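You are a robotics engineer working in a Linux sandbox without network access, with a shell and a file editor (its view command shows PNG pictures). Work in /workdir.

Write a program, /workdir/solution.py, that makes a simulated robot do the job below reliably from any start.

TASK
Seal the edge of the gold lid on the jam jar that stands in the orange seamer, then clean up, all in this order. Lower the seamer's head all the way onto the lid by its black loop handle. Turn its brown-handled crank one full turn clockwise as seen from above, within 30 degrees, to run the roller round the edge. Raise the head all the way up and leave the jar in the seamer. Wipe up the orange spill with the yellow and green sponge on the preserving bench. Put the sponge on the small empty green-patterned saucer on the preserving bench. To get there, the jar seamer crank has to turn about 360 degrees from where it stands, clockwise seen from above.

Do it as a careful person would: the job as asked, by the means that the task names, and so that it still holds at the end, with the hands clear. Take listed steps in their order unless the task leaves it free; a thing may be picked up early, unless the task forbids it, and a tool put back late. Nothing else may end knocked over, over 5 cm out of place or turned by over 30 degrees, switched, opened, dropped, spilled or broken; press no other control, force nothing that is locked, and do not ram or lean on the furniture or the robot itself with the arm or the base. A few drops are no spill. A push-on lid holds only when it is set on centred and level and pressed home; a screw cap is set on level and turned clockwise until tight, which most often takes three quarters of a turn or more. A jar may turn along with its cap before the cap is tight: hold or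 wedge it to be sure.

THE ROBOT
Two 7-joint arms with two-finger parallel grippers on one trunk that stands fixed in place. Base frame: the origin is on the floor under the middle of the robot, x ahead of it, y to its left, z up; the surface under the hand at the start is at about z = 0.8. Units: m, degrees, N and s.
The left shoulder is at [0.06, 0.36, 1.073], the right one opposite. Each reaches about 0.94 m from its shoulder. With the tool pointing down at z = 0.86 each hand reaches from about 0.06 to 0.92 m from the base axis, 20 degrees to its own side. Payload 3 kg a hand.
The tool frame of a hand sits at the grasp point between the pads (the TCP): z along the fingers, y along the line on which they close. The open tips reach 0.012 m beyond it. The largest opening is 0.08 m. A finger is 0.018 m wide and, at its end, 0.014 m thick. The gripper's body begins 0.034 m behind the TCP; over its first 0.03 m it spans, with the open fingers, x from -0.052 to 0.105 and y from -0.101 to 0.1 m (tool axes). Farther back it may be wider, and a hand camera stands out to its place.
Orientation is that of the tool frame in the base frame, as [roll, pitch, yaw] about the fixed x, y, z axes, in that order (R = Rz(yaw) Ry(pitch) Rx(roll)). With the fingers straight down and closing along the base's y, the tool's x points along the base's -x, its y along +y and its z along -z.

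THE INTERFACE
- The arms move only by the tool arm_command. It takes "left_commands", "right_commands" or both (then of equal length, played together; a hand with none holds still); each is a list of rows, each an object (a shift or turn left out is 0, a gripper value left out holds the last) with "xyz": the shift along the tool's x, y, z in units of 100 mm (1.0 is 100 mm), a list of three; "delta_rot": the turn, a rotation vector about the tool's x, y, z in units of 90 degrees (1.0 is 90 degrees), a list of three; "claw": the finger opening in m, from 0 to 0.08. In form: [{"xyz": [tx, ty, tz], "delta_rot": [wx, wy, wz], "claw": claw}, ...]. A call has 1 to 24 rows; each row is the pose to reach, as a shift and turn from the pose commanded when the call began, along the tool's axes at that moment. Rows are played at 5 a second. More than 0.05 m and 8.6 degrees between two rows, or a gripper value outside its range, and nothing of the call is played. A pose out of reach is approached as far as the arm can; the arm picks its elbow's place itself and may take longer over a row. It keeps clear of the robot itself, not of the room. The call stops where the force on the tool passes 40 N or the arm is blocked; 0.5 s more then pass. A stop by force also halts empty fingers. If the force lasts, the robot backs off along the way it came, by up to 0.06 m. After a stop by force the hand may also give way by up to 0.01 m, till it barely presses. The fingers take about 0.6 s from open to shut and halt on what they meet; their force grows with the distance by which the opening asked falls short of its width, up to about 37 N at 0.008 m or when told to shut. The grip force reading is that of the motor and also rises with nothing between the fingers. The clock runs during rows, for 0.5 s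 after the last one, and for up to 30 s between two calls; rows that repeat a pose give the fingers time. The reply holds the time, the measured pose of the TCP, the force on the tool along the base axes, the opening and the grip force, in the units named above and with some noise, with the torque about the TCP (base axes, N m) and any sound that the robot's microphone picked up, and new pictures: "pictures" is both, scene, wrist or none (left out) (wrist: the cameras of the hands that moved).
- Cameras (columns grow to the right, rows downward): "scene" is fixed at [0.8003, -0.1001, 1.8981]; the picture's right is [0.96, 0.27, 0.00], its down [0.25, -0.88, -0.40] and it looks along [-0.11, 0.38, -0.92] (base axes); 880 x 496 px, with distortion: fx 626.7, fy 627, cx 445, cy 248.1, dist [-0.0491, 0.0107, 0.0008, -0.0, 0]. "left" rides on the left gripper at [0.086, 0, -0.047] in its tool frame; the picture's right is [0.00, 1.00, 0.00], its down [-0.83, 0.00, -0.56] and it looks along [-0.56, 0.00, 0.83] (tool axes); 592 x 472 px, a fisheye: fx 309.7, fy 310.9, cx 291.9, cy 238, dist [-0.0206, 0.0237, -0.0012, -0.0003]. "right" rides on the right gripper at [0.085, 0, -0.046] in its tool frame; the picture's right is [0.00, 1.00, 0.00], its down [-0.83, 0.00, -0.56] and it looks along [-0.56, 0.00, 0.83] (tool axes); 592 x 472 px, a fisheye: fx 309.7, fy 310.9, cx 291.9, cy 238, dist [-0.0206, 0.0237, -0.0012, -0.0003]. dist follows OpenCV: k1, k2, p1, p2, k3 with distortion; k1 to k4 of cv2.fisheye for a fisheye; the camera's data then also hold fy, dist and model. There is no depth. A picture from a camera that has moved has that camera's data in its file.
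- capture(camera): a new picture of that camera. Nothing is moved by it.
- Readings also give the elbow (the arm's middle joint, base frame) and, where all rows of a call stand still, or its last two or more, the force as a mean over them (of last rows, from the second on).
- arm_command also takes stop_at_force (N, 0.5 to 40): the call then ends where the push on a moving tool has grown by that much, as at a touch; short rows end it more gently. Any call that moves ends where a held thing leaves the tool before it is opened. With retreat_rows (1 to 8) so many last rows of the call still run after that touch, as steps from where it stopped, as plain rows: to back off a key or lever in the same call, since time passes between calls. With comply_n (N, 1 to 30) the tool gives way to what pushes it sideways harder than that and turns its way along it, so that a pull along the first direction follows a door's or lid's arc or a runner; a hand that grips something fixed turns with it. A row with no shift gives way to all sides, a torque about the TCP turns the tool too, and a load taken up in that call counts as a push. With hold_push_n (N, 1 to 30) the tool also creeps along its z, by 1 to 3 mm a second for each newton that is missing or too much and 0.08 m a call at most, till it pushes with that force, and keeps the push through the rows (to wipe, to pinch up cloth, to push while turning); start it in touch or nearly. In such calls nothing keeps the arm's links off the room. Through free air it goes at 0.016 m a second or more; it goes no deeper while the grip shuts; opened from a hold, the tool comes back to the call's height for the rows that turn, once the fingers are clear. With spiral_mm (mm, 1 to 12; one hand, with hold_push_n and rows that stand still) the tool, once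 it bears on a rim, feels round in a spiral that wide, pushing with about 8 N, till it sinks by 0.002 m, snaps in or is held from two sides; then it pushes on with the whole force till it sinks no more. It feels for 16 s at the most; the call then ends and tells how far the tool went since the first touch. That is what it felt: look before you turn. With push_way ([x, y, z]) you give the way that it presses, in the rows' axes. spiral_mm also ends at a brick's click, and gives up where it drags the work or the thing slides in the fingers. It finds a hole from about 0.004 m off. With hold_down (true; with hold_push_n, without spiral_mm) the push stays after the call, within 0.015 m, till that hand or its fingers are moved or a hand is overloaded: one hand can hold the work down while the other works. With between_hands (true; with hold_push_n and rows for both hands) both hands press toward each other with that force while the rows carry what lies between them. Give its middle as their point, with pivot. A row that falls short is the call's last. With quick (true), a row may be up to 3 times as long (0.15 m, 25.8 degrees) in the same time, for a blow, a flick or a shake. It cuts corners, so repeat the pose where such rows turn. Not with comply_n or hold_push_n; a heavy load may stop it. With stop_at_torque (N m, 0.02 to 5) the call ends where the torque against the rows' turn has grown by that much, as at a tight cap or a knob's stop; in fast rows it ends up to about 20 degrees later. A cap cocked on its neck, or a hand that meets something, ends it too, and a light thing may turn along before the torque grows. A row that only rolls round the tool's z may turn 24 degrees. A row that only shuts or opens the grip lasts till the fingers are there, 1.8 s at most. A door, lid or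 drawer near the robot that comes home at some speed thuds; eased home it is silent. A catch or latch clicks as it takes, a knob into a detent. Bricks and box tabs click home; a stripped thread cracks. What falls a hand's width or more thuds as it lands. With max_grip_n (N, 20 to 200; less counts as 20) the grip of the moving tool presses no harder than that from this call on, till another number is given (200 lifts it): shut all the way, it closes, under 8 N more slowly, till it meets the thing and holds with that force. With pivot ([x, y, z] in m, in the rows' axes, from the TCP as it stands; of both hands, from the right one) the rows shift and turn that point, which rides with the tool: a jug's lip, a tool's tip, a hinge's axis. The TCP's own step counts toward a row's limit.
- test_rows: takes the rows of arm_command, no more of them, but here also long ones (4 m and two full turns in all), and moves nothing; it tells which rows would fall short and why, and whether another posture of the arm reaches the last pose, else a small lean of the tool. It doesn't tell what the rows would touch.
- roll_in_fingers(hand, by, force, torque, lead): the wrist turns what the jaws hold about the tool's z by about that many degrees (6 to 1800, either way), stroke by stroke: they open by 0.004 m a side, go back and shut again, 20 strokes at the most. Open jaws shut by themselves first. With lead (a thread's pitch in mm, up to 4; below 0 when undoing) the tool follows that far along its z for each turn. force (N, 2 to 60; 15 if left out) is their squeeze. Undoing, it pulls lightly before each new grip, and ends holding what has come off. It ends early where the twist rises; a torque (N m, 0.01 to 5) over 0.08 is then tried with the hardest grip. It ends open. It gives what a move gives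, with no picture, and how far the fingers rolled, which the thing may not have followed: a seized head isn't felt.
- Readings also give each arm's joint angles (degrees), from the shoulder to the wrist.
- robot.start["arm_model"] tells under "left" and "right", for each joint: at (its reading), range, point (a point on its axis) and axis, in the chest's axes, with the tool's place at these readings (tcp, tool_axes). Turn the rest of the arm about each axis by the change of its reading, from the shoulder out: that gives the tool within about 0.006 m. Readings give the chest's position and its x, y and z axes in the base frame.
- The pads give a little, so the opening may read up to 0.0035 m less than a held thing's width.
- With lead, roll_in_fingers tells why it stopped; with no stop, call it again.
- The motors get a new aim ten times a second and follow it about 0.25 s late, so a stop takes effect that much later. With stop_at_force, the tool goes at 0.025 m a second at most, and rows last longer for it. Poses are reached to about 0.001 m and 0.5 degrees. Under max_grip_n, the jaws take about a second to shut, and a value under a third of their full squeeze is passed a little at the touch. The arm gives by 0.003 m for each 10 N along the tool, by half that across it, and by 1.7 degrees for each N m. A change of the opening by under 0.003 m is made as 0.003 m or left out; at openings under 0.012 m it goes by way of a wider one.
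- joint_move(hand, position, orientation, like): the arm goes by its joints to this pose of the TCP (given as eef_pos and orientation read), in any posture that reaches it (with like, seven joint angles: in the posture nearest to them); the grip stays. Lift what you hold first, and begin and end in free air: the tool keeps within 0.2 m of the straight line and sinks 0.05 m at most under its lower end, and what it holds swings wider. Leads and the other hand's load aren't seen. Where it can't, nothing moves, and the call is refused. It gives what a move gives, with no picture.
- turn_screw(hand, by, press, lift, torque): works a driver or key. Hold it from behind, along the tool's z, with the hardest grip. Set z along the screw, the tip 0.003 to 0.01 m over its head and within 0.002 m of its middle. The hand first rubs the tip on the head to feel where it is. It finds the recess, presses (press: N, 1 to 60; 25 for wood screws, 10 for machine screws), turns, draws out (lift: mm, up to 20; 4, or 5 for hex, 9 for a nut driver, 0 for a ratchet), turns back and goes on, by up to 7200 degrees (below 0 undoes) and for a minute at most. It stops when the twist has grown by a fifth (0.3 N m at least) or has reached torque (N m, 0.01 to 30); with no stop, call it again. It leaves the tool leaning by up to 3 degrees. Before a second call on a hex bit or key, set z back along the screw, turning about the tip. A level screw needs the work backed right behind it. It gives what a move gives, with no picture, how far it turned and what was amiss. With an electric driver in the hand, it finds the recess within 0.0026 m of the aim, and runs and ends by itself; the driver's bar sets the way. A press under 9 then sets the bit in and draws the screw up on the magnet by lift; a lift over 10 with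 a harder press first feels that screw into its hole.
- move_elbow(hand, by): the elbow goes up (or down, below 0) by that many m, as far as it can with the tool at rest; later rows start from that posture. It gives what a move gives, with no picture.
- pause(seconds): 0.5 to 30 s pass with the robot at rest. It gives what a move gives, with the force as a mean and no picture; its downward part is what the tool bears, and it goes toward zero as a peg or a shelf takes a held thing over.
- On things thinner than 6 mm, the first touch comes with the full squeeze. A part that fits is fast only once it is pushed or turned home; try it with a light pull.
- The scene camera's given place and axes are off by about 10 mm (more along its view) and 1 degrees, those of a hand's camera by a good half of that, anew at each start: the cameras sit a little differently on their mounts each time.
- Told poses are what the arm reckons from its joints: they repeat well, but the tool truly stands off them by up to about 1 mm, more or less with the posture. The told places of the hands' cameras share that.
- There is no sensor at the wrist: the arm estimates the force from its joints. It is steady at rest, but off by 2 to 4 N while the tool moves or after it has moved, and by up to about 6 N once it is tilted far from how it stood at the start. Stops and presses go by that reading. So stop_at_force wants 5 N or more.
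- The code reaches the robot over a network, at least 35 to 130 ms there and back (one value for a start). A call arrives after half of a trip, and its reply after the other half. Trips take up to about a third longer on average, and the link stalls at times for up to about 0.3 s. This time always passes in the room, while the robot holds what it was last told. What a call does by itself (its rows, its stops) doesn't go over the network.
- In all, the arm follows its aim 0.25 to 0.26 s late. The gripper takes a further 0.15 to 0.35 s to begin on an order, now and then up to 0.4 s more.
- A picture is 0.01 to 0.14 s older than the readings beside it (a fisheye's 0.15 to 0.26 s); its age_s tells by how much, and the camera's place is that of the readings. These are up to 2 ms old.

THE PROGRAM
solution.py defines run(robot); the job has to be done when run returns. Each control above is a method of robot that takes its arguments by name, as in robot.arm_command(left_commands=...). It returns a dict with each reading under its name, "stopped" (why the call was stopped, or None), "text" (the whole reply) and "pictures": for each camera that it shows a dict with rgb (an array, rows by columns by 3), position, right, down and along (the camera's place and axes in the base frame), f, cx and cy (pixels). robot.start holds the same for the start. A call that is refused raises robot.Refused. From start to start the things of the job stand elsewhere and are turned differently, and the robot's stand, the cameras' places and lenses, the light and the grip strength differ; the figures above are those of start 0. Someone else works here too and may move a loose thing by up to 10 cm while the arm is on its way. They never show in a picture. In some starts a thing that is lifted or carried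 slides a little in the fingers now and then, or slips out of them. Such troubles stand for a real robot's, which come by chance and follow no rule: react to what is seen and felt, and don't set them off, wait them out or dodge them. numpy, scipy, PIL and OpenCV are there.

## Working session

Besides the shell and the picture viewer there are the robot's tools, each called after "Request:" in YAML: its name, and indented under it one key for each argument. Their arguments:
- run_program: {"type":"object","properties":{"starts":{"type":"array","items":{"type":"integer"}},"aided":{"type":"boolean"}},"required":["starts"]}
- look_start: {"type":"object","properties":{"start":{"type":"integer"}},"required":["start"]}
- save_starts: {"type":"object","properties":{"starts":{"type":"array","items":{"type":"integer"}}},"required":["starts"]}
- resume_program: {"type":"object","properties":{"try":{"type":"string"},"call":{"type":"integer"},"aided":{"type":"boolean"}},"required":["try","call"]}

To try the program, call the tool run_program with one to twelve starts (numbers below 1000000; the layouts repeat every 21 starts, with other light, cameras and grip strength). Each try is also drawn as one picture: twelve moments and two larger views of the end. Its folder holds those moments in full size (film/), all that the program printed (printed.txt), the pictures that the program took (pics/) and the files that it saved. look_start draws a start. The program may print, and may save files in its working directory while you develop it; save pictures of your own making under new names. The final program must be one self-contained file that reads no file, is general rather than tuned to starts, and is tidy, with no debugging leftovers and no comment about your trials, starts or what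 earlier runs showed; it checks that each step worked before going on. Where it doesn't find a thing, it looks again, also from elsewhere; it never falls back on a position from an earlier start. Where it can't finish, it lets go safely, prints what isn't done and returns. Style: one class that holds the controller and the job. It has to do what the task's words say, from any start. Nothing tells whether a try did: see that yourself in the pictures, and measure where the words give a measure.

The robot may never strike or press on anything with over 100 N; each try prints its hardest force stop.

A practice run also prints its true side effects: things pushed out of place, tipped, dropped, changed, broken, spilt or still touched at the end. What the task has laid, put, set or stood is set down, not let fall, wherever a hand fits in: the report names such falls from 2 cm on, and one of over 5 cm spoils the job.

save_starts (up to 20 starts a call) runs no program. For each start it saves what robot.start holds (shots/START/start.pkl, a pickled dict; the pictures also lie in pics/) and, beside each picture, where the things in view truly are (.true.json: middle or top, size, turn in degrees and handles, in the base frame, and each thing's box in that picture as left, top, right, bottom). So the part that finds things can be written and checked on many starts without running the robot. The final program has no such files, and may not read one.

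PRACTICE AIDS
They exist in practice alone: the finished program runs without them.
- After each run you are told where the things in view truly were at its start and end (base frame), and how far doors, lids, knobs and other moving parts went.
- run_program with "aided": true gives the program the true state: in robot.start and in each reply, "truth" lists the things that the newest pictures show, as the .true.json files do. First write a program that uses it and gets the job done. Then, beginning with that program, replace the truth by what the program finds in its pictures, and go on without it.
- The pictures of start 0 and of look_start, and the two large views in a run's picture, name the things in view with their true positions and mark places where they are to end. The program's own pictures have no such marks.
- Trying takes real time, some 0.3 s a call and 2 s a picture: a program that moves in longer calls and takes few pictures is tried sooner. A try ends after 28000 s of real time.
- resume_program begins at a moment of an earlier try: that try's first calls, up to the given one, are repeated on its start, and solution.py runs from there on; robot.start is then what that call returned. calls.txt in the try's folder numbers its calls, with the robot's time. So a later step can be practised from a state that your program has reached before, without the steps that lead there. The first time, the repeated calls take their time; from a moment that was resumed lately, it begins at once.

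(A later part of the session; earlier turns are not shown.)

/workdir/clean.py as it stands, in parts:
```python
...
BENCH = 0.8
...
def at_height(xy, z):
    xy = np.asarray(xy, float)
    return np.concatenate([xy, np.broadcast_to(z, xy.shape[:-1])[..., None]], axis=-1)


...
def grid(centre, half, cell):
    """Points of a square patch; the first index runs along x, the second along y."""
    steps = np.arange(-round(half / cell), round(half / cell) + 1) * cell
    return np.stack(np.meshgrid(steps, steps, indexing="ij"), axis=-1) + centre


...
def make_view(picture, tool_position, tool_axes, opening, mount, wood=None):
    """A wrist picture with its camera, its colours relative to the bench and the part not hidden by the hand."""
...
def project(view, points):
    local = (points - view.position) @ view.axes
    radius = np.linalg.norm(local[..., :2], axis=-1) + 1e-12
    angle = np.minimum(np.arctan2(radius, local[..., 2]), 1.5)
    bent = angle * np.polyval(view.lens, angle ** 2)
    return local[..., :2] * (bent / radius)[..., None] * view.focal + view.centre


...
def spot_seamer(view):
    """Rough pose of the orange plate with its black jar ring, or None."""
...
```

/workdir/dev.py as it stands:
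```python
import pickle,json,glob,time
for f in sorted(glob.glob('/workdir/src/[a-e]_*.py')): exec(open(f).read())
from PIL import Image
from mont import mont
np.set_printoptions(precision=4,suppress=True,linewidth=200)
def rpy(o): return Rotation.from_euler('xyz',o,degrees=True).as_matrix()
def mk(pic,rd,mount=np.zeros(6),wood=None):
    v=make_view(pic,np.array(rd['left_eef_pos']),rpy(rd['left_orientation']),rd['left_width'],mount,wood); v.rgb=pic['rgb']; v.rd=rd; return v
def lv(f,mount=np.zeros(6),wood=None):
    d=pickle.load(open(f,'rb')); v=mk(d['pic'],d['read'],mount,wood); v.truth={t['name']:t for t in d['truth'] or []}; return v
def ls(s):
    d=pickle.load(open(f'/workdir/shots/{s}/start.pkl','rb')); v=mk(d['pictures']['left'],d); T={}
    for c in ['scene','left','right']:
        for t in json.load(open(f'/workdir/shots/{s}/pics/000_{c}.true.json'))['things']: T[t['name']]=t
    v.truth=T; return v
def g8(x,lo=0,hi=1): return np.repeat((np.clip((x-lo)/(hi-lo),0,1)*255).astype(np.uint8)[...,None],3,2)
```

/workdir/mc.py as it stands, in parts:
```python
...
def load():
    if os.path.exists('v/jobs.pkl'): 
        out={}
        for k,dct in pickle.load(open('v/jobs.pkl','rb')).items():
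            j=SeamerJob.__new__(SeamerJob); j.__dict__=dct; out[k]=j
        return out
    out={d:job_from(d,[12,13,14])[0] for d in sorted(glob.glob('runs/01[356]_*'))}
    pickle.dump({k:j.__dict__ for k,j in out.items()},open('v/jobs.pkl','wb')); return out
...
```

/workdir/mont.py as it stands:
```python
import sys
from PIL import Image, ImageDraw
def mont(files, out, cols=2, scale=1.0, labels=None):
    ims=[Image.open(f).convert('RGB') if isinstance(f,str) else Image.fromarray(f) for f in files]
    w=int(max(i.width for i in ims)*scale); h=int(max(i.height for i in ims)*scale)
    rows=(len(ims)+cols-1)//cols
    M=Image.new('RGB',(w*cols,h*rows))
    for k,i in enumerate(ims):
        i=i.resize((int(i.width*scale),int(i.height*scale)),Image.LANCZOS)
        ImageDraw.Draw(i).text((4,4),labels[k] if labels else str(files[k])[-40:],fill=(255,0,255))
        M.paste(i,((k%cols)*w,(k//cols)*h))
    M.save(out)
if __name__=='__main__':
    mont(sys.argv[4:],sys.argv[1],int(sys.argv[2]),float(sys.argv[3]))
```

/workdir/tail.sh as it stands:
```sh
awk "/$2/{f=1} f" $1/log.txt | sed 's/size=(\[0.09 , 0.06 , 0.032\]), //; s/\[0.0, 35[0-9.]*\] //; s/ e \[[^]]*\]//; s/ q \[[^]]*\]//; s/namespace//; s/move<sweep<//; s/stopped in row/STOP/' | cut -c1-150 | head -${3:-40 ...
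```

Request:
run_program:
  starts: [127,130,139,144,146,135,140,145,141,142,143,129]

```text
start 127: the program ran to its end; ended at 370 s after 197 calls; force stops 0; side effects: none; picture: runs/021_start127/film.png
truly, at the start (base frame, m): jar seamer head middle [0.89, 0.297, 1.027], slid to 0.04 (shut 0.0, open 0.106); jar seamer crank middle [0.797, 0.283, 1.099], turned to 0.0 degrees (shut 0.0, open 360.0); sponge middle [0.632, 0.336, 0.816]; saucer middle [0.618, 0.062, 0.809], turned 95.0 degrees; fruit dryer dial middle [0.671, -0.35, 1.078], turned to 0.0 degrees (shut 0.0, open 180.0)
truly, at the end (base frame, m): jar seamer head middle [0.89, 0.297, 1.067], slid to 0.0 (shut 0.0, open 0.106); jar seamer crank middle [0.797, 0.281, 1.139], turned to 358.4 degrees (shut 0.0, open 360.0); sponge middle [0.617, 0.062, 0.822]; saucer middle [0.618, 0.062, 0.809], turned 95.0 degrees; open apricot jam jar middle [0.58, 0.44, 0.853], turned -90.0 degrees; fruit dryer dial middle [0.671, -0.35, 1.078], turned to 0.0 degrees (shut 0.0, open 180.0); canning lid middle [0.86, 0.29, 0.93], turned 0.0 degrees; open apricot jam jar middle [0.86, 0.29, 0.873], turned 0.0 degrees
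truly, parts that move: jar seamer head slides from 0 (shut) to 106 (open) mm: 40 at the start, -0 to 104.2 on the way, 0 at the end; jar seamer crank turns from 0 (shut) to 360 (open) degrees: 0 at the start, 0 to 358.4 on the way, 358.4 at the end; fruit dryer dial turns from 0 (shut) to 180 (open) degrees: 0 at the start, 0 to 0 on the way, 0 at the end; tomato press crank turns from 0 (shut) to 360 (open) degrees: -0 at the start, -0 to -0 on the way, -0 at the end; fruit dryer door turns from 0 (shut) to 115 (open) degrees: 0 at the start, 0 to 0 on the way, 0 at the end; fruit dryer top tray slides from 0 (shut) to 190 (open) mm: 0 at the start, 0 to 0 on the way, 0 at the end
The lid is sealed, the spill is wiped up and the sponge lies on the saucer.

start 130: the program ran to its end; ended at 370 s after 195 calls; force stops 0; side effects: none; picture: runs/021_start130/film.png
truly, at the start (base frame, m): jar seamer head middle [0.89, 0.247, 1.027], slid to 0.04 (shut 0.0, open 0.106); jar seamer crank middle [0.797, 0.233, 1.099], turned to 0.0 degrees (shut 0.0, open 360.0); sponge middle [0.692, 0.381, 0.816]; saucer middle [0.658, 0.024, 0.809], turned -2.0 degrees
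truly, at the end (base frame, m): jar seamer head middle [0.89, 0.247, 1.067], slid to 0.0 (shut 0.0, open 0.106); jar seamer crank middle [0.797, 0.23, 1.139], turned to 357.5 degrees (shut 0.0, open 360.0); sponge middle [0.658, 0.023, 0.822]; saucer middle [0.658, 0.024, 0.809], turned -2.0 degrees; open apricot jam jar middle [0.58, 0.39, 0.853], turned -90.0 degrees; fruit dryer dial middle [0.671, -0.4, 1.078], turned to 0.0 degrees (shut 0.0, open 180.0); canning lid middle [0.86, 0.24, 0.93], turned 0.0 degrees; open apricot jam jar middle [0.86, 0.24, 0.873], turned 0.0 degrees
truly, parts that move: jar seamer head slides from 0 (shut) to 106 (open) mm: 40 at the start, 0 to 104.2 on the way, 0 at the end; jar seamer crank turns from 0 (shut) to 360 (open) degrees: 0 at the start, -0.7 to 357.5 on the way, 357.5 at the end; fruit dryer dial turns from 0 (shut) to 180 (open) degrees: 0 at the start, 0 to 0 on the way, 0 at the end; tomato press crank turns from 0 (shut) to 360 (open) degrees: -0 at the start, -0 to -0 on the way, -0 at the end; fruit dryer door turns from 0 (shut) to 115 (open) degrees: 0 at the start, 0 to 0 on the way, 0 at the end; fruit dryer middle tray slides from 0 (shut) to 190 (open) mm: 0 at the start, 0 to 0 on the way, 0 at the end; fruit dryer top tray slides from 0 (shut) to 190 (open) mm: 0 at the start, 0 to 0 on the way, 0 at the end
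The lid is sealed, the spill is wiped up and the sponge lies on the saucer.

start 139: the program ran to its end; ended at 379 s after 199 calls; force stops 0; side effects: none; picture: runs/021_start139/film.png
truly, at the start (base frame, m): jar seamer head middle [0.89, 0.247, 1.027], slid to 0.04 (shut 0.0, open 0.106); jar seamer crank middle [0.797, 0.233, 1.099], turned to 0.0 degrees (shut 0.0, open 360.0); sponge middle [0.606, 0.288, 0.816]; saucer middle [0.571, 0.024, 0.809], turned -175.0 degrees; fruit dryer dial middle [0.671, -0.4, 1.078], turned to 0.0 degrees (shut 0.0, open 180.0)
truly, at the end (base frame, m): jar seamer head middle [0.89, 0.247, 1.067], slid to 0.0 (shut 0.0, open 0.106); jar seamer crank middle [0.797, 0.232, 1.139], turned to 359.1 degrees (shut 0.0, open 360.0); sponge middle [0.572, 0.025, 0.822]; saucer middle [0.571, 0.024, 0.809], turned -175.0 degrees; open apricot jam jar middle [0.58, 0.39, 0.853], turned -90.0 degrees; fruit dryer dial middle [0.671, -0.4, 1.078], turned to 0.0 degrees (shut 0.0, open 180.0); canning lid middle [0.86, 0.24, 0.93], turned 0.0 degrees; open apricot jam jar middle [0.86, 0.24, 0.873], turned 0.0 degrees
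truly, parts that move: jar seamer head slides from 0 (shut) to 106 (open) mm: 40 at the start, -0 to 104.2 on the way, 0 at the end; jar seamer crank turns from 0 (shut) to 360 (open) degrees: 0 at the start, 0 to 359.1 on the way, 359.1 at the end; fruit dryer dial turns from 0 (shut) to 180 (open) degrees: 0 at the start, 0 to 0 on the way, 0 at the end; tomato press crank turns from 0 (shut) to 360 (open) degrees: -0 at the start, -0 to -0 on the way, -0 at the end; fruit dryer door turns from 0 (shut) to 115 (open) degrees: 0 at the start, 0 to 0 on the way, 0 at the end; fruit dryer top tray slides from 0 (shut) to 190 (open) mm: 0 at the start, 0 to 0 on the way, 0 at the end
The lid is sealed, the spill is wiped up and the sponge lies on the saucer.

start 144: the program ran to its end; ended at 382 s after 206 calls; force stops 0; side effects: none; picture: runs/021_start144/film.png
truly, at the start (base frame, m): jar seamer head middle [0.94, 0.297, 1.027], slid to 0.04 (shut 0.0, open 0.106); jar seamer crank middle [0.847, 0.283, 1.099], turned to 0.0 degrees (shut 0.0, open 360.0); sponge middle [0.742, 0.393, 0.816]; saucer middle [0.576, 0.112, 0.809], turned -90.0 degrees; fruit dryer dial middle [0.721, -0.35, 1.078], turned to 0.0 degrees (shut 0.0, open 180.0)
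truly, at the end (base frame, m): jar seamer head middle [0.94, 0.297, 1.067], slid to 0.0 (shut 0.0, open 0.106); jar seamer crank middle [0.847, 0.28, 1.139], turned to 357.4 degrees (shut 0.0, open 360.0); sponge middle [0.576, 0.113, 0.822]; saucer middle [0.576, 0.112, 0.809], turned -90.0 degrees; open apricot jam jar middle [0.63, 0.44, 0.853], turned -90.0 degrees; fruit dryer dial middle [0.721, -0.35, 1.078], turned to 0.0 degrees (shut 0.0, open 180.0); canning lid middle [0.91, 0.29, 0.93], turned 0.0 degrees; open apricot jam jar middle [0.91, 0.29, 0.873], turned 0.0 degrees
truly, parts that move: jar seamer head slides from 0 (shut) to 106 (open) mm: 40 at the start, -0 to 104.2 on the way, 0 at the end; jar seamer crank turns from 0 (shut) to 360 (open) degrees: 0 at the start, -1.2 to 357.4 on the way, 357.4 at the end; fruit dryer dial turns from 0 (shut) to 180 (open) degrees: 0 at the start, 0 to 0 on the way, 0 at the end; tomato press crank turns from 0 (shut) to 360 (open) degrees: -0 at the start, -0 to -0 on the way, -0 at the end; fruit dryer door turns from 0 (shut) to 115 (open) degrees: 0 at the start, 0 to 0 on the way, 0 at the end
The lid is sealed, the spill is wiped up and the sponge lies on the saucer.

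start 146: the program ran to its end; ended at 366 s after 196 calls; force stops 0; side effects: none; picture: runs/021_start146/film.png
truly, at the start (base frame, m): jar seamer head middle [0.89, 0.247, 1.027], slid to 0.04 (shut 0.0, open 0.106); jar seamer crank middle [0.797, 0.233, 1.099], turned to 0.0 degrees (shut 0.0, open 360.0); sponge middle [0.716, 0.368, 0.816]; saucer middle [0.637, 0.029, 0.809], turned -177.0 degrees; fruit dryer dial middle [0.671, -0.4, 1.078], turned to 0.0 degrees (shut 0.0, open 180.0)
truly, at the end (base frame, m): jar seamer head middle [0.89, 0.247, 1.067], slid to 0.0 (shut 0.0, open 0.106); jar seamer crank middle [0.797, 0.23, 1.139], turned to 357.9 degrees (shut 0.0, open 360.0); sponge middle [0.635, 0.03, 0.822]; saucer middle [0.637, 0.029, 0.809], turned -177.0 degrees; open apricot jam jar middle [0.58, 0.39, 0.853], turned -90.0 degrees; fruit dryer dial middle [0.671, -0.4, 1.078], turned to 0.0 degrees (shut 0.0, open 180.0); canning lid middle [0.86, 0.24, 0.93], turned 0.0 degrees; open apricot jam jar middle [0.86, 0.24, 0.873], turned 0.0 degrees
truly, parts that move: jar seamer head slides from 0 (shut) to 106 (open) mm: 40 at the start, -0 to 104.2 on the way, 0 at the end; jar seamer crank turns from 0 (shut) to 360 (open) degrees: 0 at the start, 0 to 357.9 on the way, 357.9 at the end; fruit dryer dial turns from 0 (shut) to 180 (open) degrees: 0 at the start, 0 to 0 on the way, 0 at the end; tomato press crank turns from 0 (shut) to 360 (open) degrees: -0 at the start, -0 to -0 on the way, -0 at the end; fruit dryer door turns from 0 (shut) to 115 (open) degrees: 0 at the start, 0 to 0 on the way, 0 at the end; fruit dryer top tray slides from 0 (shut) to 190 (open) mm: 0 at the start, 0 to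 0 on the way, 0 at the end
The lid is sealed, the spill is wiped up and the sponge lies on the saucer.

start 135: the program ran to its end; ended at 386 s after 205 calls; force stops 0; side effects: none; picture: runs/021_start135/film.png
truly, at the start (base frame, m): jar seamer head middle [0.89, 0.297, 1.027], slid to 0.04 (shut 0.0, open 0.106); jar seamer crank middle [0.797, 0.283, 1.099], turned to 0.0 degrees (shut 0.0, open 360.0); sponge middle [0.698, 0.379, 0.816]; saucer middle [0.547, 0.074, 0.809], turned -171.0 degrees; fruit dryer dial middle [0.671, -0.35, 1.078], turned to 0.0 degrees (shut 0.0, open 180.0); fruit dryer door middle [0.674, -0.256, 0.925], turned to 0.0 degrees (shut 0.0, open 115.0)
truly, at the end (base frame, m): jar seamer head middle [0.89, 0.297, 1.067], slid to 0.0 (shut 0.0, open 0.106); jar seamer crank middle [0.797, 0.282, 1.139], turned to 359.3 degrees (shut 0.0, open 360.0); sponge middle [0.547, 0.076, 0.822]; saucer middle [0.547, 0.074, 0.809], turned -171.0 degrees; open apricot jam jar middle [0.58, 0.44, 0.853], turned -90.0 degrees; fruit dryer dial middle [0.671, -0.35, 1.078], turned to 0.0 degrees (shut 0.0, open 180.0); canning lid middle [0.86, 0.29, 0.93], turned 0.0 degrees; open apricot jam jar middle [0.86, 0.29, 0.873], turned 0.0 degrees
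truly, parts that move: jar seamer head slides from 0 (shut) to 106 (open) mm: 40 at the start, -0 to 104.2 on the way, 0 at the end; jar seamer crank turns from 0 (shut) to 360 (open) degrees: 0 at the start, 0 to 359.3 on the way, 359.3 at the end; fruit dryer dial turns from 0 (shut) to 180 (open) degrees: 0 at the start, 0 to 0 on the way, 0 at the end; fruit dryer door turns from 0 (shut) to 115 (open) degrees: 0 at the start, 0 to 0 on the way, 0 at the end; tomato press crank turns from 0 (shut) to 360 (open) degrees: -0 at the start, -0 to -0 on the way, -0 at the end; fruit dryer top tray slides from 0 (shut) to 190 (open) mm: 0 at the start, 0 to 0 on the way, 0 at the end
The lid is sealed, the spill is wiped up and the sponge lies on the saucer.

start 140: the program ran to its end; ended at 365 s after 194 calls; force stops 0; side effects: none; picture: runs/021_start140/film.png
truly, at the start (base frame, m): jar seamer head middle [0.89, 0.247, 1.027], slid to 0.04 (shut 0.0, open 0.106); jar seamer crank middle [0.797, 0.233, 1.099], turned to 0.0 degrees (shut 0.0, open 360.0); sponge middle [0.595, 0.277, 0.816]; saucer middle [0.543, 0.027, 0.809], turned 12.0 degrees
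truly, at the end (base frame, m): jar seamer head middle [0.89, 0.247, 1.067], slid to 0.0 (shut 0.0, open 0.106); jar seamer crank middle [0.797, 0.232, 1.139], turned to 359.3 degrees (shut 0.0, open 360.0); sponge middle [0.543, 0.029, 0.822]; saucer middle [0.543, 0.027, 0.809], turned 12.0 degrees; open apricot jam jar middle [0.58, 0.39, 0.853], turned -90.0 degrees; fruit dryer dial middle [0.671, -0.4, 1.078], turned to 0.0 degrees (shut 0.0, open 180.0); canning lid middle [0.86, 0.24, 0.93], turned 0.0 degrees; open apricot jam jar middle [0.86, 0.24, 0.873], turned 0.0 degrees
truly, parts that move: jar seamer head slides from 0 (shut) to 106 (open) mm: 40 at the start, -0 to 104.2 on the way, 0 at the end; jar seamer crank turns from 0 (shut) to 360 (open) degrees: 0 at the start, 0 to 359.3 on the way, 359.3 at the end; fruit dryer dial turns from 0 (shut) to 180 (open) degrees: 0 at the start, 0 to 0 on the way, 0 at the end; tomato press crank turns from 0 (shut) to 360 (open) degrees: -0 at the start, -0 to -0 on the way, -0 at the end; fruit dryer door turns from 0 (shut) to 115 (open) degrees: 0 at the start, 0 to 0 on the way, 0 at the end; fruit dryer top tray slides from 0 (shut) to 190 (open) mm: 0 at the start, 0 to 0 on the way, 0 at the end
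The lid is sealed, the spill is wiped up and the sponge lies on the saucer.

start 145: the program ran to its end; ended at 391 s after 202 calls; force stops 0; side effects: none; picture: runs/021_start145/film.png
truly, at the start (base frame, m): jar seamer head middle [0.94, 0.297, 1.027], slid to 0.04 (shut 0.0, open 0.106); jar seamer crank middle [0.847, 0.283, 1.099], turned to 0.0 degrees (shut 0.0, open 360.0); sponge middle [0.594, 0.321, 0.816]; saucer middle [0.65, 0.06, 0.809], turned 0.0 degrees
truly, at the end (base frame, m): jar seamer head middle [0.94, 0.297, 1.067], slid to 0.0 (shut 0.0, open 0.106); jar seamer crank middle [0.847, 0.28, 1.139], turned to 357.7 degrees (shut 0.0, open 360.0); sponge middle [0.65, 0.058, 0.822]; saucer middle [0.65, 0.06, 0.809], turned 0.0 degrees; open apricot jam jar middle [0.63, 0.44, 0.853], turned -90.0 degrees; fruit dryer dial middle [0.721, -0.35, 1.078], turned to 0.0 degrees (shut 0.0, open 180.0); canning lid middle [0.91, 0.29, 0.93], turned 0.0 degrees; open apricot jam jar middle [0.91, 0.29, 0.873], turned 0.0 degrees
truly, parts that move: jar seamer head slides from 0 (shut) to 106 (open) mm: 40 at the start, -0 to 104.2 on the way, 0 at the end; jar seamer crank turns from 0 (shut) to 360 (open) degrees: 0 at the start, -0.3 to 357.7 on the way, 357.7 at the end; fruit dryer dial turns from 0 (shut) to 180 (open) degrees: 0 at the start, 0 to 0 on the way, 0 at the end; tomato press crank turns from 0 (shut) to 360 (open) degrees: -0 at the start, -0 to -0 on the way, -0 at the end; fruit dryer door turns from 0 (shut) to 115 (open) degrees: 0 at the start, 0 to 0 on the way, 0 at the end; fruit dryer top tray slides from 0 (shut) to 190 (open) mm: 0 at the start, 0 to 0 on the way, 0 at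 the end
The lid is sealed, the spill is wiped up and the sponge lies on the saucer.

start 141: the program ran to its end; ended at 345 s after 184 calls; force stops 0; side effects: none; picture: runs/021_start141/film.png
truly, at the start (base frame, m): jar seamer head middle [0.89, 0.247, 1.027], slid to 0.04 (shut 0.0, open 0.106); jar seamer crank middle [0.797, 0.233, 1.099], turned to 0.0 degrees (shut 0.0, open 360.0); sponge middle [0.675, 0.302, 0.816]; saucer middle [0.6, 0.01, 0.809], turned 0.0 degrees
truly, at the end (base frame, m): jar seamer head middle [0.89, 0.247, 1.067], slid to 0.0 (shut 0.0, open 0.106); jar seamer crank middle [0.797, 0.232, 1.139], turned to 359.4 degrees (shut 0.0, open 360.0); sponge middle [0.598, 0.012, 0.822]; saucer middle [0.6, 0.01, 0.809], turned 0.0 degrees; open apricot jam jar middle [0.58, 0.39, 0.853], turned -90.0 degrees; fruit dryer dial middle [0.671, -0.4, 1.078], turned to 0.0 degrees (shut 0.0, open 180.0); canning lid middle [0.86, 0.24, 0.93], turned 0.0 degrees; open apricot jam jar middle [0.86, 0.24, 0.873], turned 0.0 degrees
truly, parts that move: jar seamer head slides from 0 (shut) to 106 (open) mm: 40 at the start, -0 to 104.2 on the way, 0 at the end; jar seamer crank turns from 0 (shut) to 360 (open) degrees: 0 at the start, 0 to 359.4 on the way, 359.4 at the end; fruit dryer dial turns from 0 (shut) to 180 (open) degrees: 0 at the start, 0 to 0 on the way, 0 at the end; tomato press crank turns from 0 (shut) to 360 (open) degrees: -0 at the start, -0 to -0 on the way, -0 at the end; fruit dryer door turns from 0 (shut) to 115 (open) degrees: 0 at the start, 0 to 0 on the way, 0 at the end; fruit dryer middle tray slides from 0 (shut) to 190 (open) mm: 0 at the start, 0 to 0 on the way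, 0 at the end; fruit dryer top tray slides from 0 (shut) to 190 (open) mm: 0 at the start, 0 to 0 on the way, 0 at the end
The lid is sealed, the spill is wiped up and the sponge lies on the saucer.

start 142: the program ran to its end; ended at 336 s after 184 calls; force stops 0; side effects: none; picture: runs/021_start142/film.png
truly, at the start (base frame, m): jar seamer head middle [0.94, 0.297, 1.027], slid to 0.04 (shut 0.0, open 0.106); jar seamer crank middle [0.847, 0.283, 1.099], turned to 0.0 degrees (shut 0.0, open 360.0); sponge middle [0.569, 0.223, 0.816]; saucer middle [0.615, 0.075, 0.809], turned -9.0 degrees
truly, at the end (base frame, m): jar seamer head middle [0.94, 0.297, 1.067], slid to 0.0 (shut 0.0, open 0.106); jar seamer crank middle [0.847, 0.281, 1.139], turned to 358.3 degrees (shut 0.0, open 360.0); sponge middle [0.613, 0.076, 0.822]; saucer middle [0.615, 0.075, 0.809], turned -9.0 degrees; open apricot jam jar middle [0.63, 0.44, 0.853], turned -90.0 degrees; fruit dryer dial middle [0.721, -0.35, 1.078], turned to 0.0 degrees (shut 0.0, open 180.0); canning lid middle [0.91, 0.29, 0.93], turned 0.0 degrees; open apricot jam jar middle [0.91, 0.29, 0.873], turned 0.0 degrees
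truly, parts that move: jar seamer head slides from 0 (shut) to 106 (open) mm: 40 at the start, -0 to 104.2 on the way, 0 at the end; jar seamer crank turns from 0 (shut) to 360 (open) degrees: 0 at the start, 0 to 358.3 on the way, 358.3 at the end; fruit dryer dial turns from 0 (shut) to 180 (open) degrees: 0 at the start, 0 to 0 on the way, 0 at the end; tomato press crank turns from 0 (shut) to 360 (open) degrees: -0 at the start, -0 to -0 on the way, -0 at the end; fruit dryer door turns from 0 (shut) to 115 (open) degrees: 0 at the start, 0 to 0 on the way, 0 at the end; fruit dryer top tray slides from 0 (shut) to 190 (open) mm: 0 at the start, 0 to 0 on the way, 0 at the end
The lid is sealed, the spill is wiped up and the sponge lies on the saucer.

start 143: the program ran to its end; ended at 350 s after 187 calls; force stops 0; side effects: none; picture: runs/021_start143/film.png
truly, at the start (base frame, m): jar seamer head middle [0.94, 0.297, 1.027], slid to 0.04 (shut 0.0, open 0.106); jar seamer crank middle [0.847, 0.283, 1.099], turned to 0.0 degrees (shut 0.0, open 360.0); sponge middle [0.555, 0.345, 0.816]; saucer middle [0.65, 0.06, 0.809], turned 0.0 degrees; open apricot jam jar middle [0.63, 0.44, 0.853], turned -90.0 degrees
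truly, at the end (base frame, m): jar seamer head middle [0.94, 0.297, 1.067], slid to 0.0 (shut 0.0, open 0.106); jar seamer crank middle [0.847, 0.281, 1.139], turned to 358.2 degrees (shut 0.0, open 360.0); sponge middle [0.65, 0.06, 0.822]; saucer middle [0.65, 0.06, 0.809], turned 0.0 degrees; open apricot jam jar middle [0.63, 0.44, 0.853], turned -90.0 degrees; fruit dryer dial middle [0.721, -0.35, 1.078], turned to 0.0 degrees (shut 0.0, open 180.0); canning lid middle [0.91, 0.29, 0.93], turned 0.0 degrees; open apricot jam jar middle [0.91, 0.29, 0.873], turned 0.0 degrees
truly, parts that move: jar seamer head slides from 0 (shut) to 106 (open) mm: 40 at the start, -0 to 104.2 on the way, 0 at the end; jar seamer crank turns from 0 (shut) to 360 (open) degrees: 0 at the start, 0 to 358.2 on the way, 358.2 at the end; fruit dryer dial turns from 0 (shut) to 180 (open) degrees: 0 at the start, 0 to 0 on the way, 0 at the end; tomato press crank turns from 0 (shut) to 360 (open) degrees: -0 at the start, -0 to -0 on the way, -0 at the end; fruit dryer door turns from 0 (shut) to 115 (open) degrees: 0 at the start, 0 to 0 on the way, 0 at the end; fruit dryer bottom tray slides from 0 (shut) to 190 (open) mm: 0 at the start, 0 to 0 on the way, 0 at the end; fruit dryer middle tray slides from 0 (shut) to 190 (open) mm: 0 at the start, 0 to 0 on the way, 0 at the end; fruit dryer top tray slides from 0 (shut) to 190 (open) mm: 0 at the start, 0 to 0 on the way, 0 at the end
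The lid is sealed, the spill is wiped up and the sponge lies on the saucer.

start 129: the program ran to its end; ended at 340 s after 186 calls; force stops 0; side effects: none; picture: runs/021_start129/film.png
truly, at the start (base frame, m): jar seamer head middle [0.94, 0.297, 1.027], slid to 0.04 (shut 0.0, open 0.106); jar seamer crank middle [0.847, 0.283, 1.099], turned to 0.0 degrees (shut 0.0, open 360.0); sponge middle [0.571, 0.289, 0.816]; saucer middle [0.691, 0.051, 0.809], turned 177.0 degrees
truly, at the end (base frame, m): jar seamer head middle [0.94, 0.297, 1.067], slid to 0.0 (shut 0.0, open 0.106); jar seamer crank middle [0.847, 0.281, 1.139], turned to 358.7 degrees (shut 0.0, open 360.0); sponge middle [0.691, 0.053, 0.822]; saucer middle [0.691, 0.051, 0.809], turned 177.0 degrees; open apricot jam jar middle [0.63, 0.44, 0.853], turned -90.0 degrees; fruit dryer dial middle [0.721, -0.35, 1.078], turned to 0.0 degrees (shut 0.0, open 180.0); canning lid middle [0.91, 0.29, 0.93], turned 0.0 degrees; open apricot jam jar middle [0.91, 0.29, 0.873], turned 0.0 degrees
truly, parts that move: jar seamer head slides from 0 (shut) to 106 (open) mm: 40 at the start, -0 to 104.2 on the way, 0 at the end; jar seamer crank turns from 0 (shut) to 360 (open) degrees: 0 at the start, 0 to 358.7 on the way, 358.7 at the end; fruit dryer dial turns from 0 (shut) to 180 (open) degrees: 0 at the start, 0 to 0 on the way, 0 at the end; tomato press crank turns from 0 (shut) to 360 (open) degrees: -0 at the start, -0 to -0 on the way, -0 at the end; fruit dryer door turns from 0 (shut) to 115 (open) degrees: 0 at the start, 0 to 0 on the way, 0 at the end; fruit dryer top tray slides from 0 (shut) to 190 (open) mm: 0 at the start, 0 to 0 on the way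, 0 at the end
The lid is sealed, the spill is wiped up and the sponge lies on the saucer.
```

```bash
cd /workdir && python scan.py runs/021_* | cut -c1-220; cat runs/021_start127/pics/$(ls runs/021_start127/pics | tail -2 | head -1) | head -c 700; echo; ls runs/021_start127/film
```

```text
021_start127 elbow 1.2 F 30 w 0.0241 find_s5 lower_2 turn_c2 raise_2 survey6 pick_s4 wipe1 put_on1 []
021_start129 elbow 1.09 F 28 w 0.0252 find_s5 lower_2 turn_c2 raise_2 survey6 pick_s2 wipe1 put_on1 []
021_start130 elbow 1.19 F 25 w 0.0238 find_s5 lower_2 turn_c2 raise_2 survey6 pick_s4 wipe1 put_on1 []
021_start135 elbow 1.2 F 28 w 0.0242 find_s5 lower_2 turn_c2 raise_2 survey6 pick_s4 wipe1 put_on1 []
021_start139 elbow 1.19 F 28 w 0.0241 find_s5 lower_2 turn_c2 raise_2 survey6 pick_s4 wipe1 put_on1 []
021_start140 elbow 1.2 F 27 w 0.0235 find_s5 lower_2 turn_c2 raise_2 survey6 pick_s4 wipe1 put_on1 []
021_start141 elbow 1.2 F 26 w 0.0238 find_s5 lower_2 turn_c2 raise_2 survey6 pick_s2 wipe1 put_on1 []
021_start142 elbow 1.1 F 29 w 0.0252 find_s5 lower_2 turn_c2 raise_2 survey6 pick_s2 wipe1 put_on1 []
021_start143 elbow 1.09 F 30 w 0.0243 find_s5 lower_2 turn_c2 raise_2 survey6 pick_s2 wipe1 put_on1 []
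021_start144 elbow 1.11 F 30 w 0.024 find_s5 lower_2 turn_c2 raise_2 survey6 pick_s6 wipe1 put_on1 ['touch@152feel<nudge_sponge<pick_sponge[0.7602, 0.464, 0.9293]', 'touch@167feel<grasp_sponge<pick_sponge[0.7303, 0.3073,
021_start145 elbow 1.09 F 32 w 0.0241 find_s5 lower_2 turn_c2 raise_2 survey6 pick_s5 wipe1 put_on1 []
021_start146 elbow 1.2 F 29 w 0.0238 find_s5 lower_2 turn_c2 raise_2 survey6 pick_s3 wipe1 put_on1 []
{"position": [0.4558, 0.3135, 1.208], "right": [-0.1752, 0.9845, -0.0012], "down": [0.8162, 0.1459, 0.5591], "along": [0.5506, 0.097, -0.8291], "f": 309.7, "cx": 291.9, "cy": 238.0, "fy": 310.9, "dist": [-0.0206, 0.0237, -0.0012, -0.0003], "model": "fisheye", "age_s": 0.175}
00_0s.png
01_28s.png
02_47s.png
03_73s.png
04_92s.png
05_118s.png
06_142s.png
07_178s.png
08_209s.png
09_263s.png
10_314s.png
11_370s.png
```

```bash
cd /workdir && cat > spill.py <<'E'
import sys
exec(open('dev.py').read())
from PIL import ImageDraw
def vw(f):
    j=json.load(open(f[:-3]+'json')); j['rgb']=np.array(Image.open(f).convert('RGB'))
    v=make_view(j,np.zeros(3),np.eye(3),.08,np.zeros(6)); v.rgb=j['rgb']; return v
cols=[]
for d in sys.argv[1:]:
    fs=sorted(glob.glob(d+'/pics/*_left.png')); last=vw(fs[-2])
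    first=next(v for v in map(vw,fs[9:]) if np.linalg.norm(v.position-last.position)<.01)
    c=spot_seamer(vw(fs[0])); c=c if c is not None else spot_seamer(vw(fs[1]))
    P=at_height(grid(c[:2]+[-.208,-.072],.1,.001),BENCH)[::-1,::-1]
    ims=[]
    for v in (first,last):
        px=project(v,P).astype(np.float32); ims.append(cv2.remap(v.rgb,px[...,0],px[...,1],cv2.INTER_CUBIC))
    im=Image.fromarray(np.vstack(ims)); ImageDraw.Draw(im).text((3,3),d.split('start')[1],fill=(0,0,255)); cols.append(np.array(im))
while len(cols)%6: cols.append(cols[0]*0)
Image.fromarray(np.vstack([np.hstack(cols[i:i+6]) for i in range(0,len(cols),6)])).save('v/a.png')
E
python spill.py runs/021_*; for s in 144 145 127; do grep -E 'nudge|grasp_sponge|find_sponge' runs/021_start$s/log.txt | sed -E 's/ e \[.*\] q \[[^]]*\]//; s/<pick_sponge//; s/namespace//; s/size=\([^)]*\), //' | cut -c1-150 | head -42; echo; done
```

```text
   = find_sponge (pose=([ 0.7438, 0.3929, 76.1604]), base=(0.0), fit=(0.9671871464132157))
   = find_sponge (pose=([ 0.7438, 0.393 , 76.3147]), base=(0.0), fit=(0.9548133595284872))
   = find_sponge (pose=([ 0.7441, 0.3925, 75.7688]), base=(0.0), fit=(0.949050949050949))
   = best_nudge ([[0.7613, 0.4636, 1.1604], [0.7392, 0.3743, 1.1604]])
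147 move<sweep<glide<nudge_sponge t 278.6 p [0.5911, 0.3307, 0.9598] F [2.6, -0.1, 0.6] w 0.08  
148 move<sweep<glide<nudge_sponge t 282.9 p [0.676, 0.3972, 0.9605] F [0.7, 0.2, -0.2] w 0.0  
149 move<sweep<glide<nudge_sponge t 287.3 p [0.7612, 0.464, 0.9604] F [0.1, 0.5, -2.4] w 0.0  
151 PIC w15 look<sponge_stayed<nudge_sponge []
   = find_sponge (pose=([ 0.7423, 0.3922, 76.3917]), base=(0.0), fit=(0.9450044208664898))
152 feel<nudge_sponge t 290.6 p [0.7602, 0.464, 0.9293] F [0.1, -0.6, -0.6] w 0.0  ['stopped in row 4 (left hand): the force on the tool changed by as
153 move<sweep<nudge_sponge t 291.7 p [0.7608, 0.464, 0.9604] F [0.4, -1.3, 1.1] w 0.0  
   = best_nudge ([[0.7595, 0.463 , 1.3917], [0.7378, 0.3735, 1.3917]])
154 move<sweep<glide<nudge_sponge t 292.9 p [0.7607, 0.4626, 0.9604] F [0.4, -1.0, -0.7] w 0.0  
156 PIC w16 look<sponge_stayed<nudge_sponge []
   = find_sponge (pose=([ 0.7428, 0.3923, 76.0517]), base=(0.0), fit=(0.9477971446089165))
157 feel<nudge_sponge t 300.4 p [0.7604, 0.4629, 0.8192] F [0.7, 1.4, 2.1] w 0.0  
158 feel<nudge_sponge t 304.6 p [0.7389, 0.3734, 0.8194] F [1.8, 0.4, -0.4] w 0.0  
159 move<nudge_sponge t 305.6 p [0.7404, 0.3794, 0.8191] F [0.4, 0.4, -0.7] w 0.0  
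160 move<sweep<nudge_sponge t 307.3 p [0.7402, 0.3791, 0.96] F [1.4, 0.0, -0.1] w 0.0  
161 move<sweep<glide<grasp_sponge t 310.8 p [0.7246, 0.3142, 0.9602] F [1.0, 1.6, 1.0] w 0.0797  
163 PIC w17 look<sponge_stayed<grasp_sponge []
   = find_sponge (pose=([ 0.7291, 0.3075, 83.3736]), base=(0.0), fit=(0.9409677662867064))
164 move<sweep<glide<grasp_sponge t 313.2 p [0.7303, 0.3074, 0.9603] F [0.0, 1.5, -0.8] w 0.0797  
166 PIC w18 look<sponge_stayed<grasp_sponge []
   = find_sponge (pose=([ 0.7287, 0.3077, 83.8611]), base=(0.0), fit=(0.9359906041253762))
167 feel<grasp_sponge t 315.8 p [0.7303, 0.3073, 0.9458] F [0.4, -1.5, 0.1] w 0.0797  ['stopped in row 3 (left hand): the force on the tool changed by
168 move<sweep<grasp_sponge t 316.8 p [0.73, 0.3074, 0.961] F [2.0, 0.9, -1.5] w 0.0797  
169 move<sweep<glide<grasp_sponge t 317.7 p [0.7286, 0.3077, 0.9611] F [2.0, -1.9, -2.4] w 0.0797  
171 PIC w19 look<sponge_stayed<grasp_sponge []
   = find_sponge (pose=([ 0.729 , 0.3078, 84.019 ]), base=(0.0), fit=(0.9430384416734302))
172 feel<grasp_sponge t 322.8 p [0.7287, 0.3079, 0.8779] F [0.8, 0.4, 1.5] w 0.0797  
174 PIC w20 look<sponge_stayed<grasp_sponge []
   = find_sponge (pose=([ 0.729 , 0.3072, 83.8876]), base=(0.0), fit=(0.9464827116334525))
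175 feel<grasp_sponge t 326.7 p [0.7287, 0.3081, 0.8231] F [0.8, -0.7, 1.7] w 0.0797  
176 grip<grasp_sponge t 330.8 p [0.7288, 0.3082, 0.8238] F [-0.2, 1.0, 1.6] w 0.0268  
177 move<sweep<grasp_sponge t 331.9 p [0.7281, 0.3075, 0.8645] F [2.6, -0.2, 1.1] w 0.024  
   = find_sponge (pose=([ 0.5777, 0.113 , 147.228 ]), base=(0.007), fit=(0.8698328935795955))
   = find_sponge (pose=([ 0.5769, 0.1119, 137.1374]), base=(0.007), fit=(0.944025406907503))
   = find_sponge (pose=([ 0.5776, 0.1118, 136.9583]), base=(0.007), fit=(0.928928046989721))

   = find_sponge (pose=([ 0.5936, 0.3198, 176.9772]), base=(0.0), fit=(0.9538188277087034))
   = find_sponge (pose=([ 0.5934, 0.3203, -2.5439]), base=(0.0), fit=(0.9249196611159801))
   = find_sponge (pose=([ 0.5934, 0.32 , 177.757 ]), base=(0.0), fit=(0.9479784366576819))
   = best_nudge ([[ 0.6631, 0.2972, 266.9772], [ 0.6327, 0.3071, 266.9772]])
147 move<sweep<glide<nudge_sponge t 283.4 p [0.5888, 0.3305, 0.9602] F [-2.1, -0.3, -0.2] w 0.0801  
148 move<sweep<glide<nudge_sponge t 287.0 p [0.6634, 0.2973, 0.9599] F [-0.5, 2.4, 1.2] w 0.0  
150 PIC w15 look<sponge_stayed<nudge_sponge []
   = find_sponge (pose=([ 0.5934, 0.3205, 177.7798]), base=(0.0), fit=(0.9709680292100811))
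151 feel<nudge_sponge t 294.6 p [0.6635, 0.2974, 0.8187] F [0.1, 1.1, 1.0] w 0.0  
152 feel<nudge_sponge t 296.5 p [0.6329, 0.3069, 0.8191] F [-0.7, -0.6, -1.0] w 0.0  
153 move<nudge_sponge t 297.5 p [0.6382, 0.3054, 0.8192] F [-3.6, 0.6, 0.7] w 0.0  
154 move<sweep<nudge_sponge t 299.3 p [0.6383, 0.3049, 0.9601] F [-0.2, -2.0, -0.9] w 0.0  
   = best_nudge ([[ 0.5437, 0.385 , 207.7798], [ 0.5819, 0.3124, 207.7798]])
155 move<sweep<glide<nudge_sponge t 302.6 p [0.5436, 0.3846, 0.9595] F [0.2, 0.9, 0.5] w 0.0  
157 PIC w16 look<sponge_stayed<nudge_sponge []
   = find_sponge (pose=([ 0.5695, 0.3298, 175.3313]), base=(0.0), fit=(0.947934490344659))
158 feel<nudge_sponge t 310.1 p [0.5434, 0.3846, 0.8187] F [-0.7, 2.0, 2.2] w 0.0  
159 feel<nudge_sponge t 313.9 p [0.5819, 0.3126, 0.8192] F [-2.0, 2.4, 0.1] w 0.0  
160 move<nudge_sponge t 314.9 p [0.5791, 0.3179, 0.8189] F [-0.1, 0.7, -0.1] w 0.0  
161 move<sweep<nudge_sponge t 316.7 p [0.5787, 0.3179, 0.9603] F [0.2, -0.3, -0.7] w 0.0  
162 move<sweep<glide<grasp_sponge t 318.8 p [0.6023, 0.2682, 0.9601] F [-0.8, 2.0, -1.5] w 0.0801  
164 PIC w17 look<sponge_stayed<grasp_sponge []
   = find_sponge (pose=([ 0.6182, 0.271 , 18.6691]), base=(0.0), fit=(0.9506885462191803))
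165 move<sweep<glide<grasp_sponge t 322.3 p [0.6182, 0.271, 0.9598] F [-3.0, -0.2, -0.4] w 0.0801  
167 PIC w18 look<sponge_stayed<grasp_sponge []
   = find_sponge (pose=([ 0.6182, 0.2703, 19.3021]), base=(0.0), fit=(0.937290460225541))
168 feel<grasp_sponge t 327.4 p [0.618, 0.2702, 0.8768] F [-1.0, 0.4, 1.8] w 0.0801  
170 PIC w19 look<sponge_stayed<grasp_sponge []
   = find_sponge (pose=([ 0.6178, 0.2707, 19.0369]), base=(0.0), fit=(0.9412284421826407))
171 feel<grasp_sponge t 331.5 p [0.6184, 0.2704, 0.8222] F [-1.4, 0.8, 3.1] w 0.0801  
172 grip<grasp_sponge t 336.8 p [0.6186, 0.2701, 0.8225] F [-2.3, 1.3, 3.0] w 0.0252  
173 move<sweep<grasp_sponge t 337.9 p [0.6178, 0.2698, 0.8628] F [0.2, 1.0, -2.3] w 0.0241  
   = find_sponge (pose=([ 0.6494, 0.054 , 132.7631]), base=(0.007), fit=(0.8732612055641422))
   = find_sponge (pose=([ 0.6503, 0.0573, 132.8283]), base=(0.007), fit=(0.9436363636363636))
   = find_sponge (pose=([ 0.6512, 0.0572, 132.9186]), base=(0.007), fit=(0.9421965317919075))

   = find_sponge (pose=([ 0.6318, 0.3345, 11.9375]), base=(0.0), fit=(0.9628362973096215))
   = find_sponge (pose=([ 0.6317, 0.3352, 12.0157]), base=(0.0), fit=(0.9404780027401431))
   = find_sponge (pose=([ 0.632 , 0.3346, 12.0053]), base=(0.0), fit=(0.9525344271901552))
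   = best_nudge ([[ 0.5622, 0.3116, 266.9375], [ 0.6425, 0.3286, 266.9375]])
149 move<sweep<glide<nudge_sponge t 284.9 p [0.5392, 0.3285, 0.96] F [-1.2, -0.3, -1.2] w 0.08  
150 move<sweep<glide<nudge_sponge t 288.5 p [0.562, 0.3116, 0.9598] F [-1.8, -0.2, -1.7] w 0.0  
152 PIC w15 look<sponge_stayed<nudge_sponge []
   = find_sponge (pose=([ 0.6321, 0.3353, 11.984 ]), base=(0.0), fit=(0.9642798218115822))
153 feel<nudge_sponge t 296.1 p [0.5617, 0.3113, 0.8191] F [0.3, 0.1, 1.3] w 0.0  
154 feel<nudge_sponge t 299.9 p [0.6423, 0.329, 0.8192] F [-2.1, -0.8, -0.2] w 0.0  
155 move<nudge_sponge t 300.9 p [0.6365, 0.3273, 0.8192] F [0.3, 0.0, -1.1] w 0.0  
156 move<sweep<nudge_sponge t 302.7 p [0.6365, 0.3273, 0.9603] F [-2.2, -1.6, -1.2] w 0.0  
157 move<sweep<glide<grasp_sponge t 306.3 p [0.7006, 0.3495, 0.9598] F [-2.2, -0.3, -0.4] w 0.08  
159 PIC w16 look<sponge_stayed<grasp_sponge []
   = find_sponge (pose=([ 0.7014, 0.3605, 22.99 ]), base=(0.0), fit=(0.926530612244898))
160 move<sweep<glide<grasp_sponge t 308.5 p [0.7011, 0.3604, 0.96] F [-0.9, 1.5, 0.9] w 0.08  
162 PIC w17 look<sponge_stayed<grasp_sponge []
   = find_sponge (pose=([ 0.7012, 0.3607, 23.1148]), base=(0.0), fit=(0.9272030651340997))
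163 feel<grasp_sponge t 313.7 p [0.701, 0.361, 0.8767] F [1.3, -1.3, 1.2] w 0.08  
165 PIC w18 look<sponge_stayed<grasp_sponge []
   = find_sponge (pose=([ 0.7019, 0.3608, 22.5144]), base=(0.0), fit=(0.9360459973463069))
166 feel<grasp_sponge t 317.7 p [0.7015, 0.3603, 0.8221] F [-1.3, -0.7, 0.6] w 0.08  
167 grip<grasp_sponge t 321.9 p [0.7013, 0.3606, 0.8224] F [-0.9, 0.1, 1.9] w 0.0267  
168 move<sweep<grasp_sponge t 323.1 p [0.7009, 0.3603, 0.8618] F [-1.8, -0.7, -0.9] w 0.0241  
   = find_sponge (pose=([ 0.6178, 0.0555, 143.9302]), base=(0.007), fit=(0.8829891838741396))
   = find_sponge (pose=([ 0.6181, 0.0596, 144.047 ]), base=(0.007), fit=(0.9489372098705107))
   = find_sponge (pose=([ 0.6186, 0.0591, 143.8408]), base=(0.007), fit=(0.9373167155425219))
```

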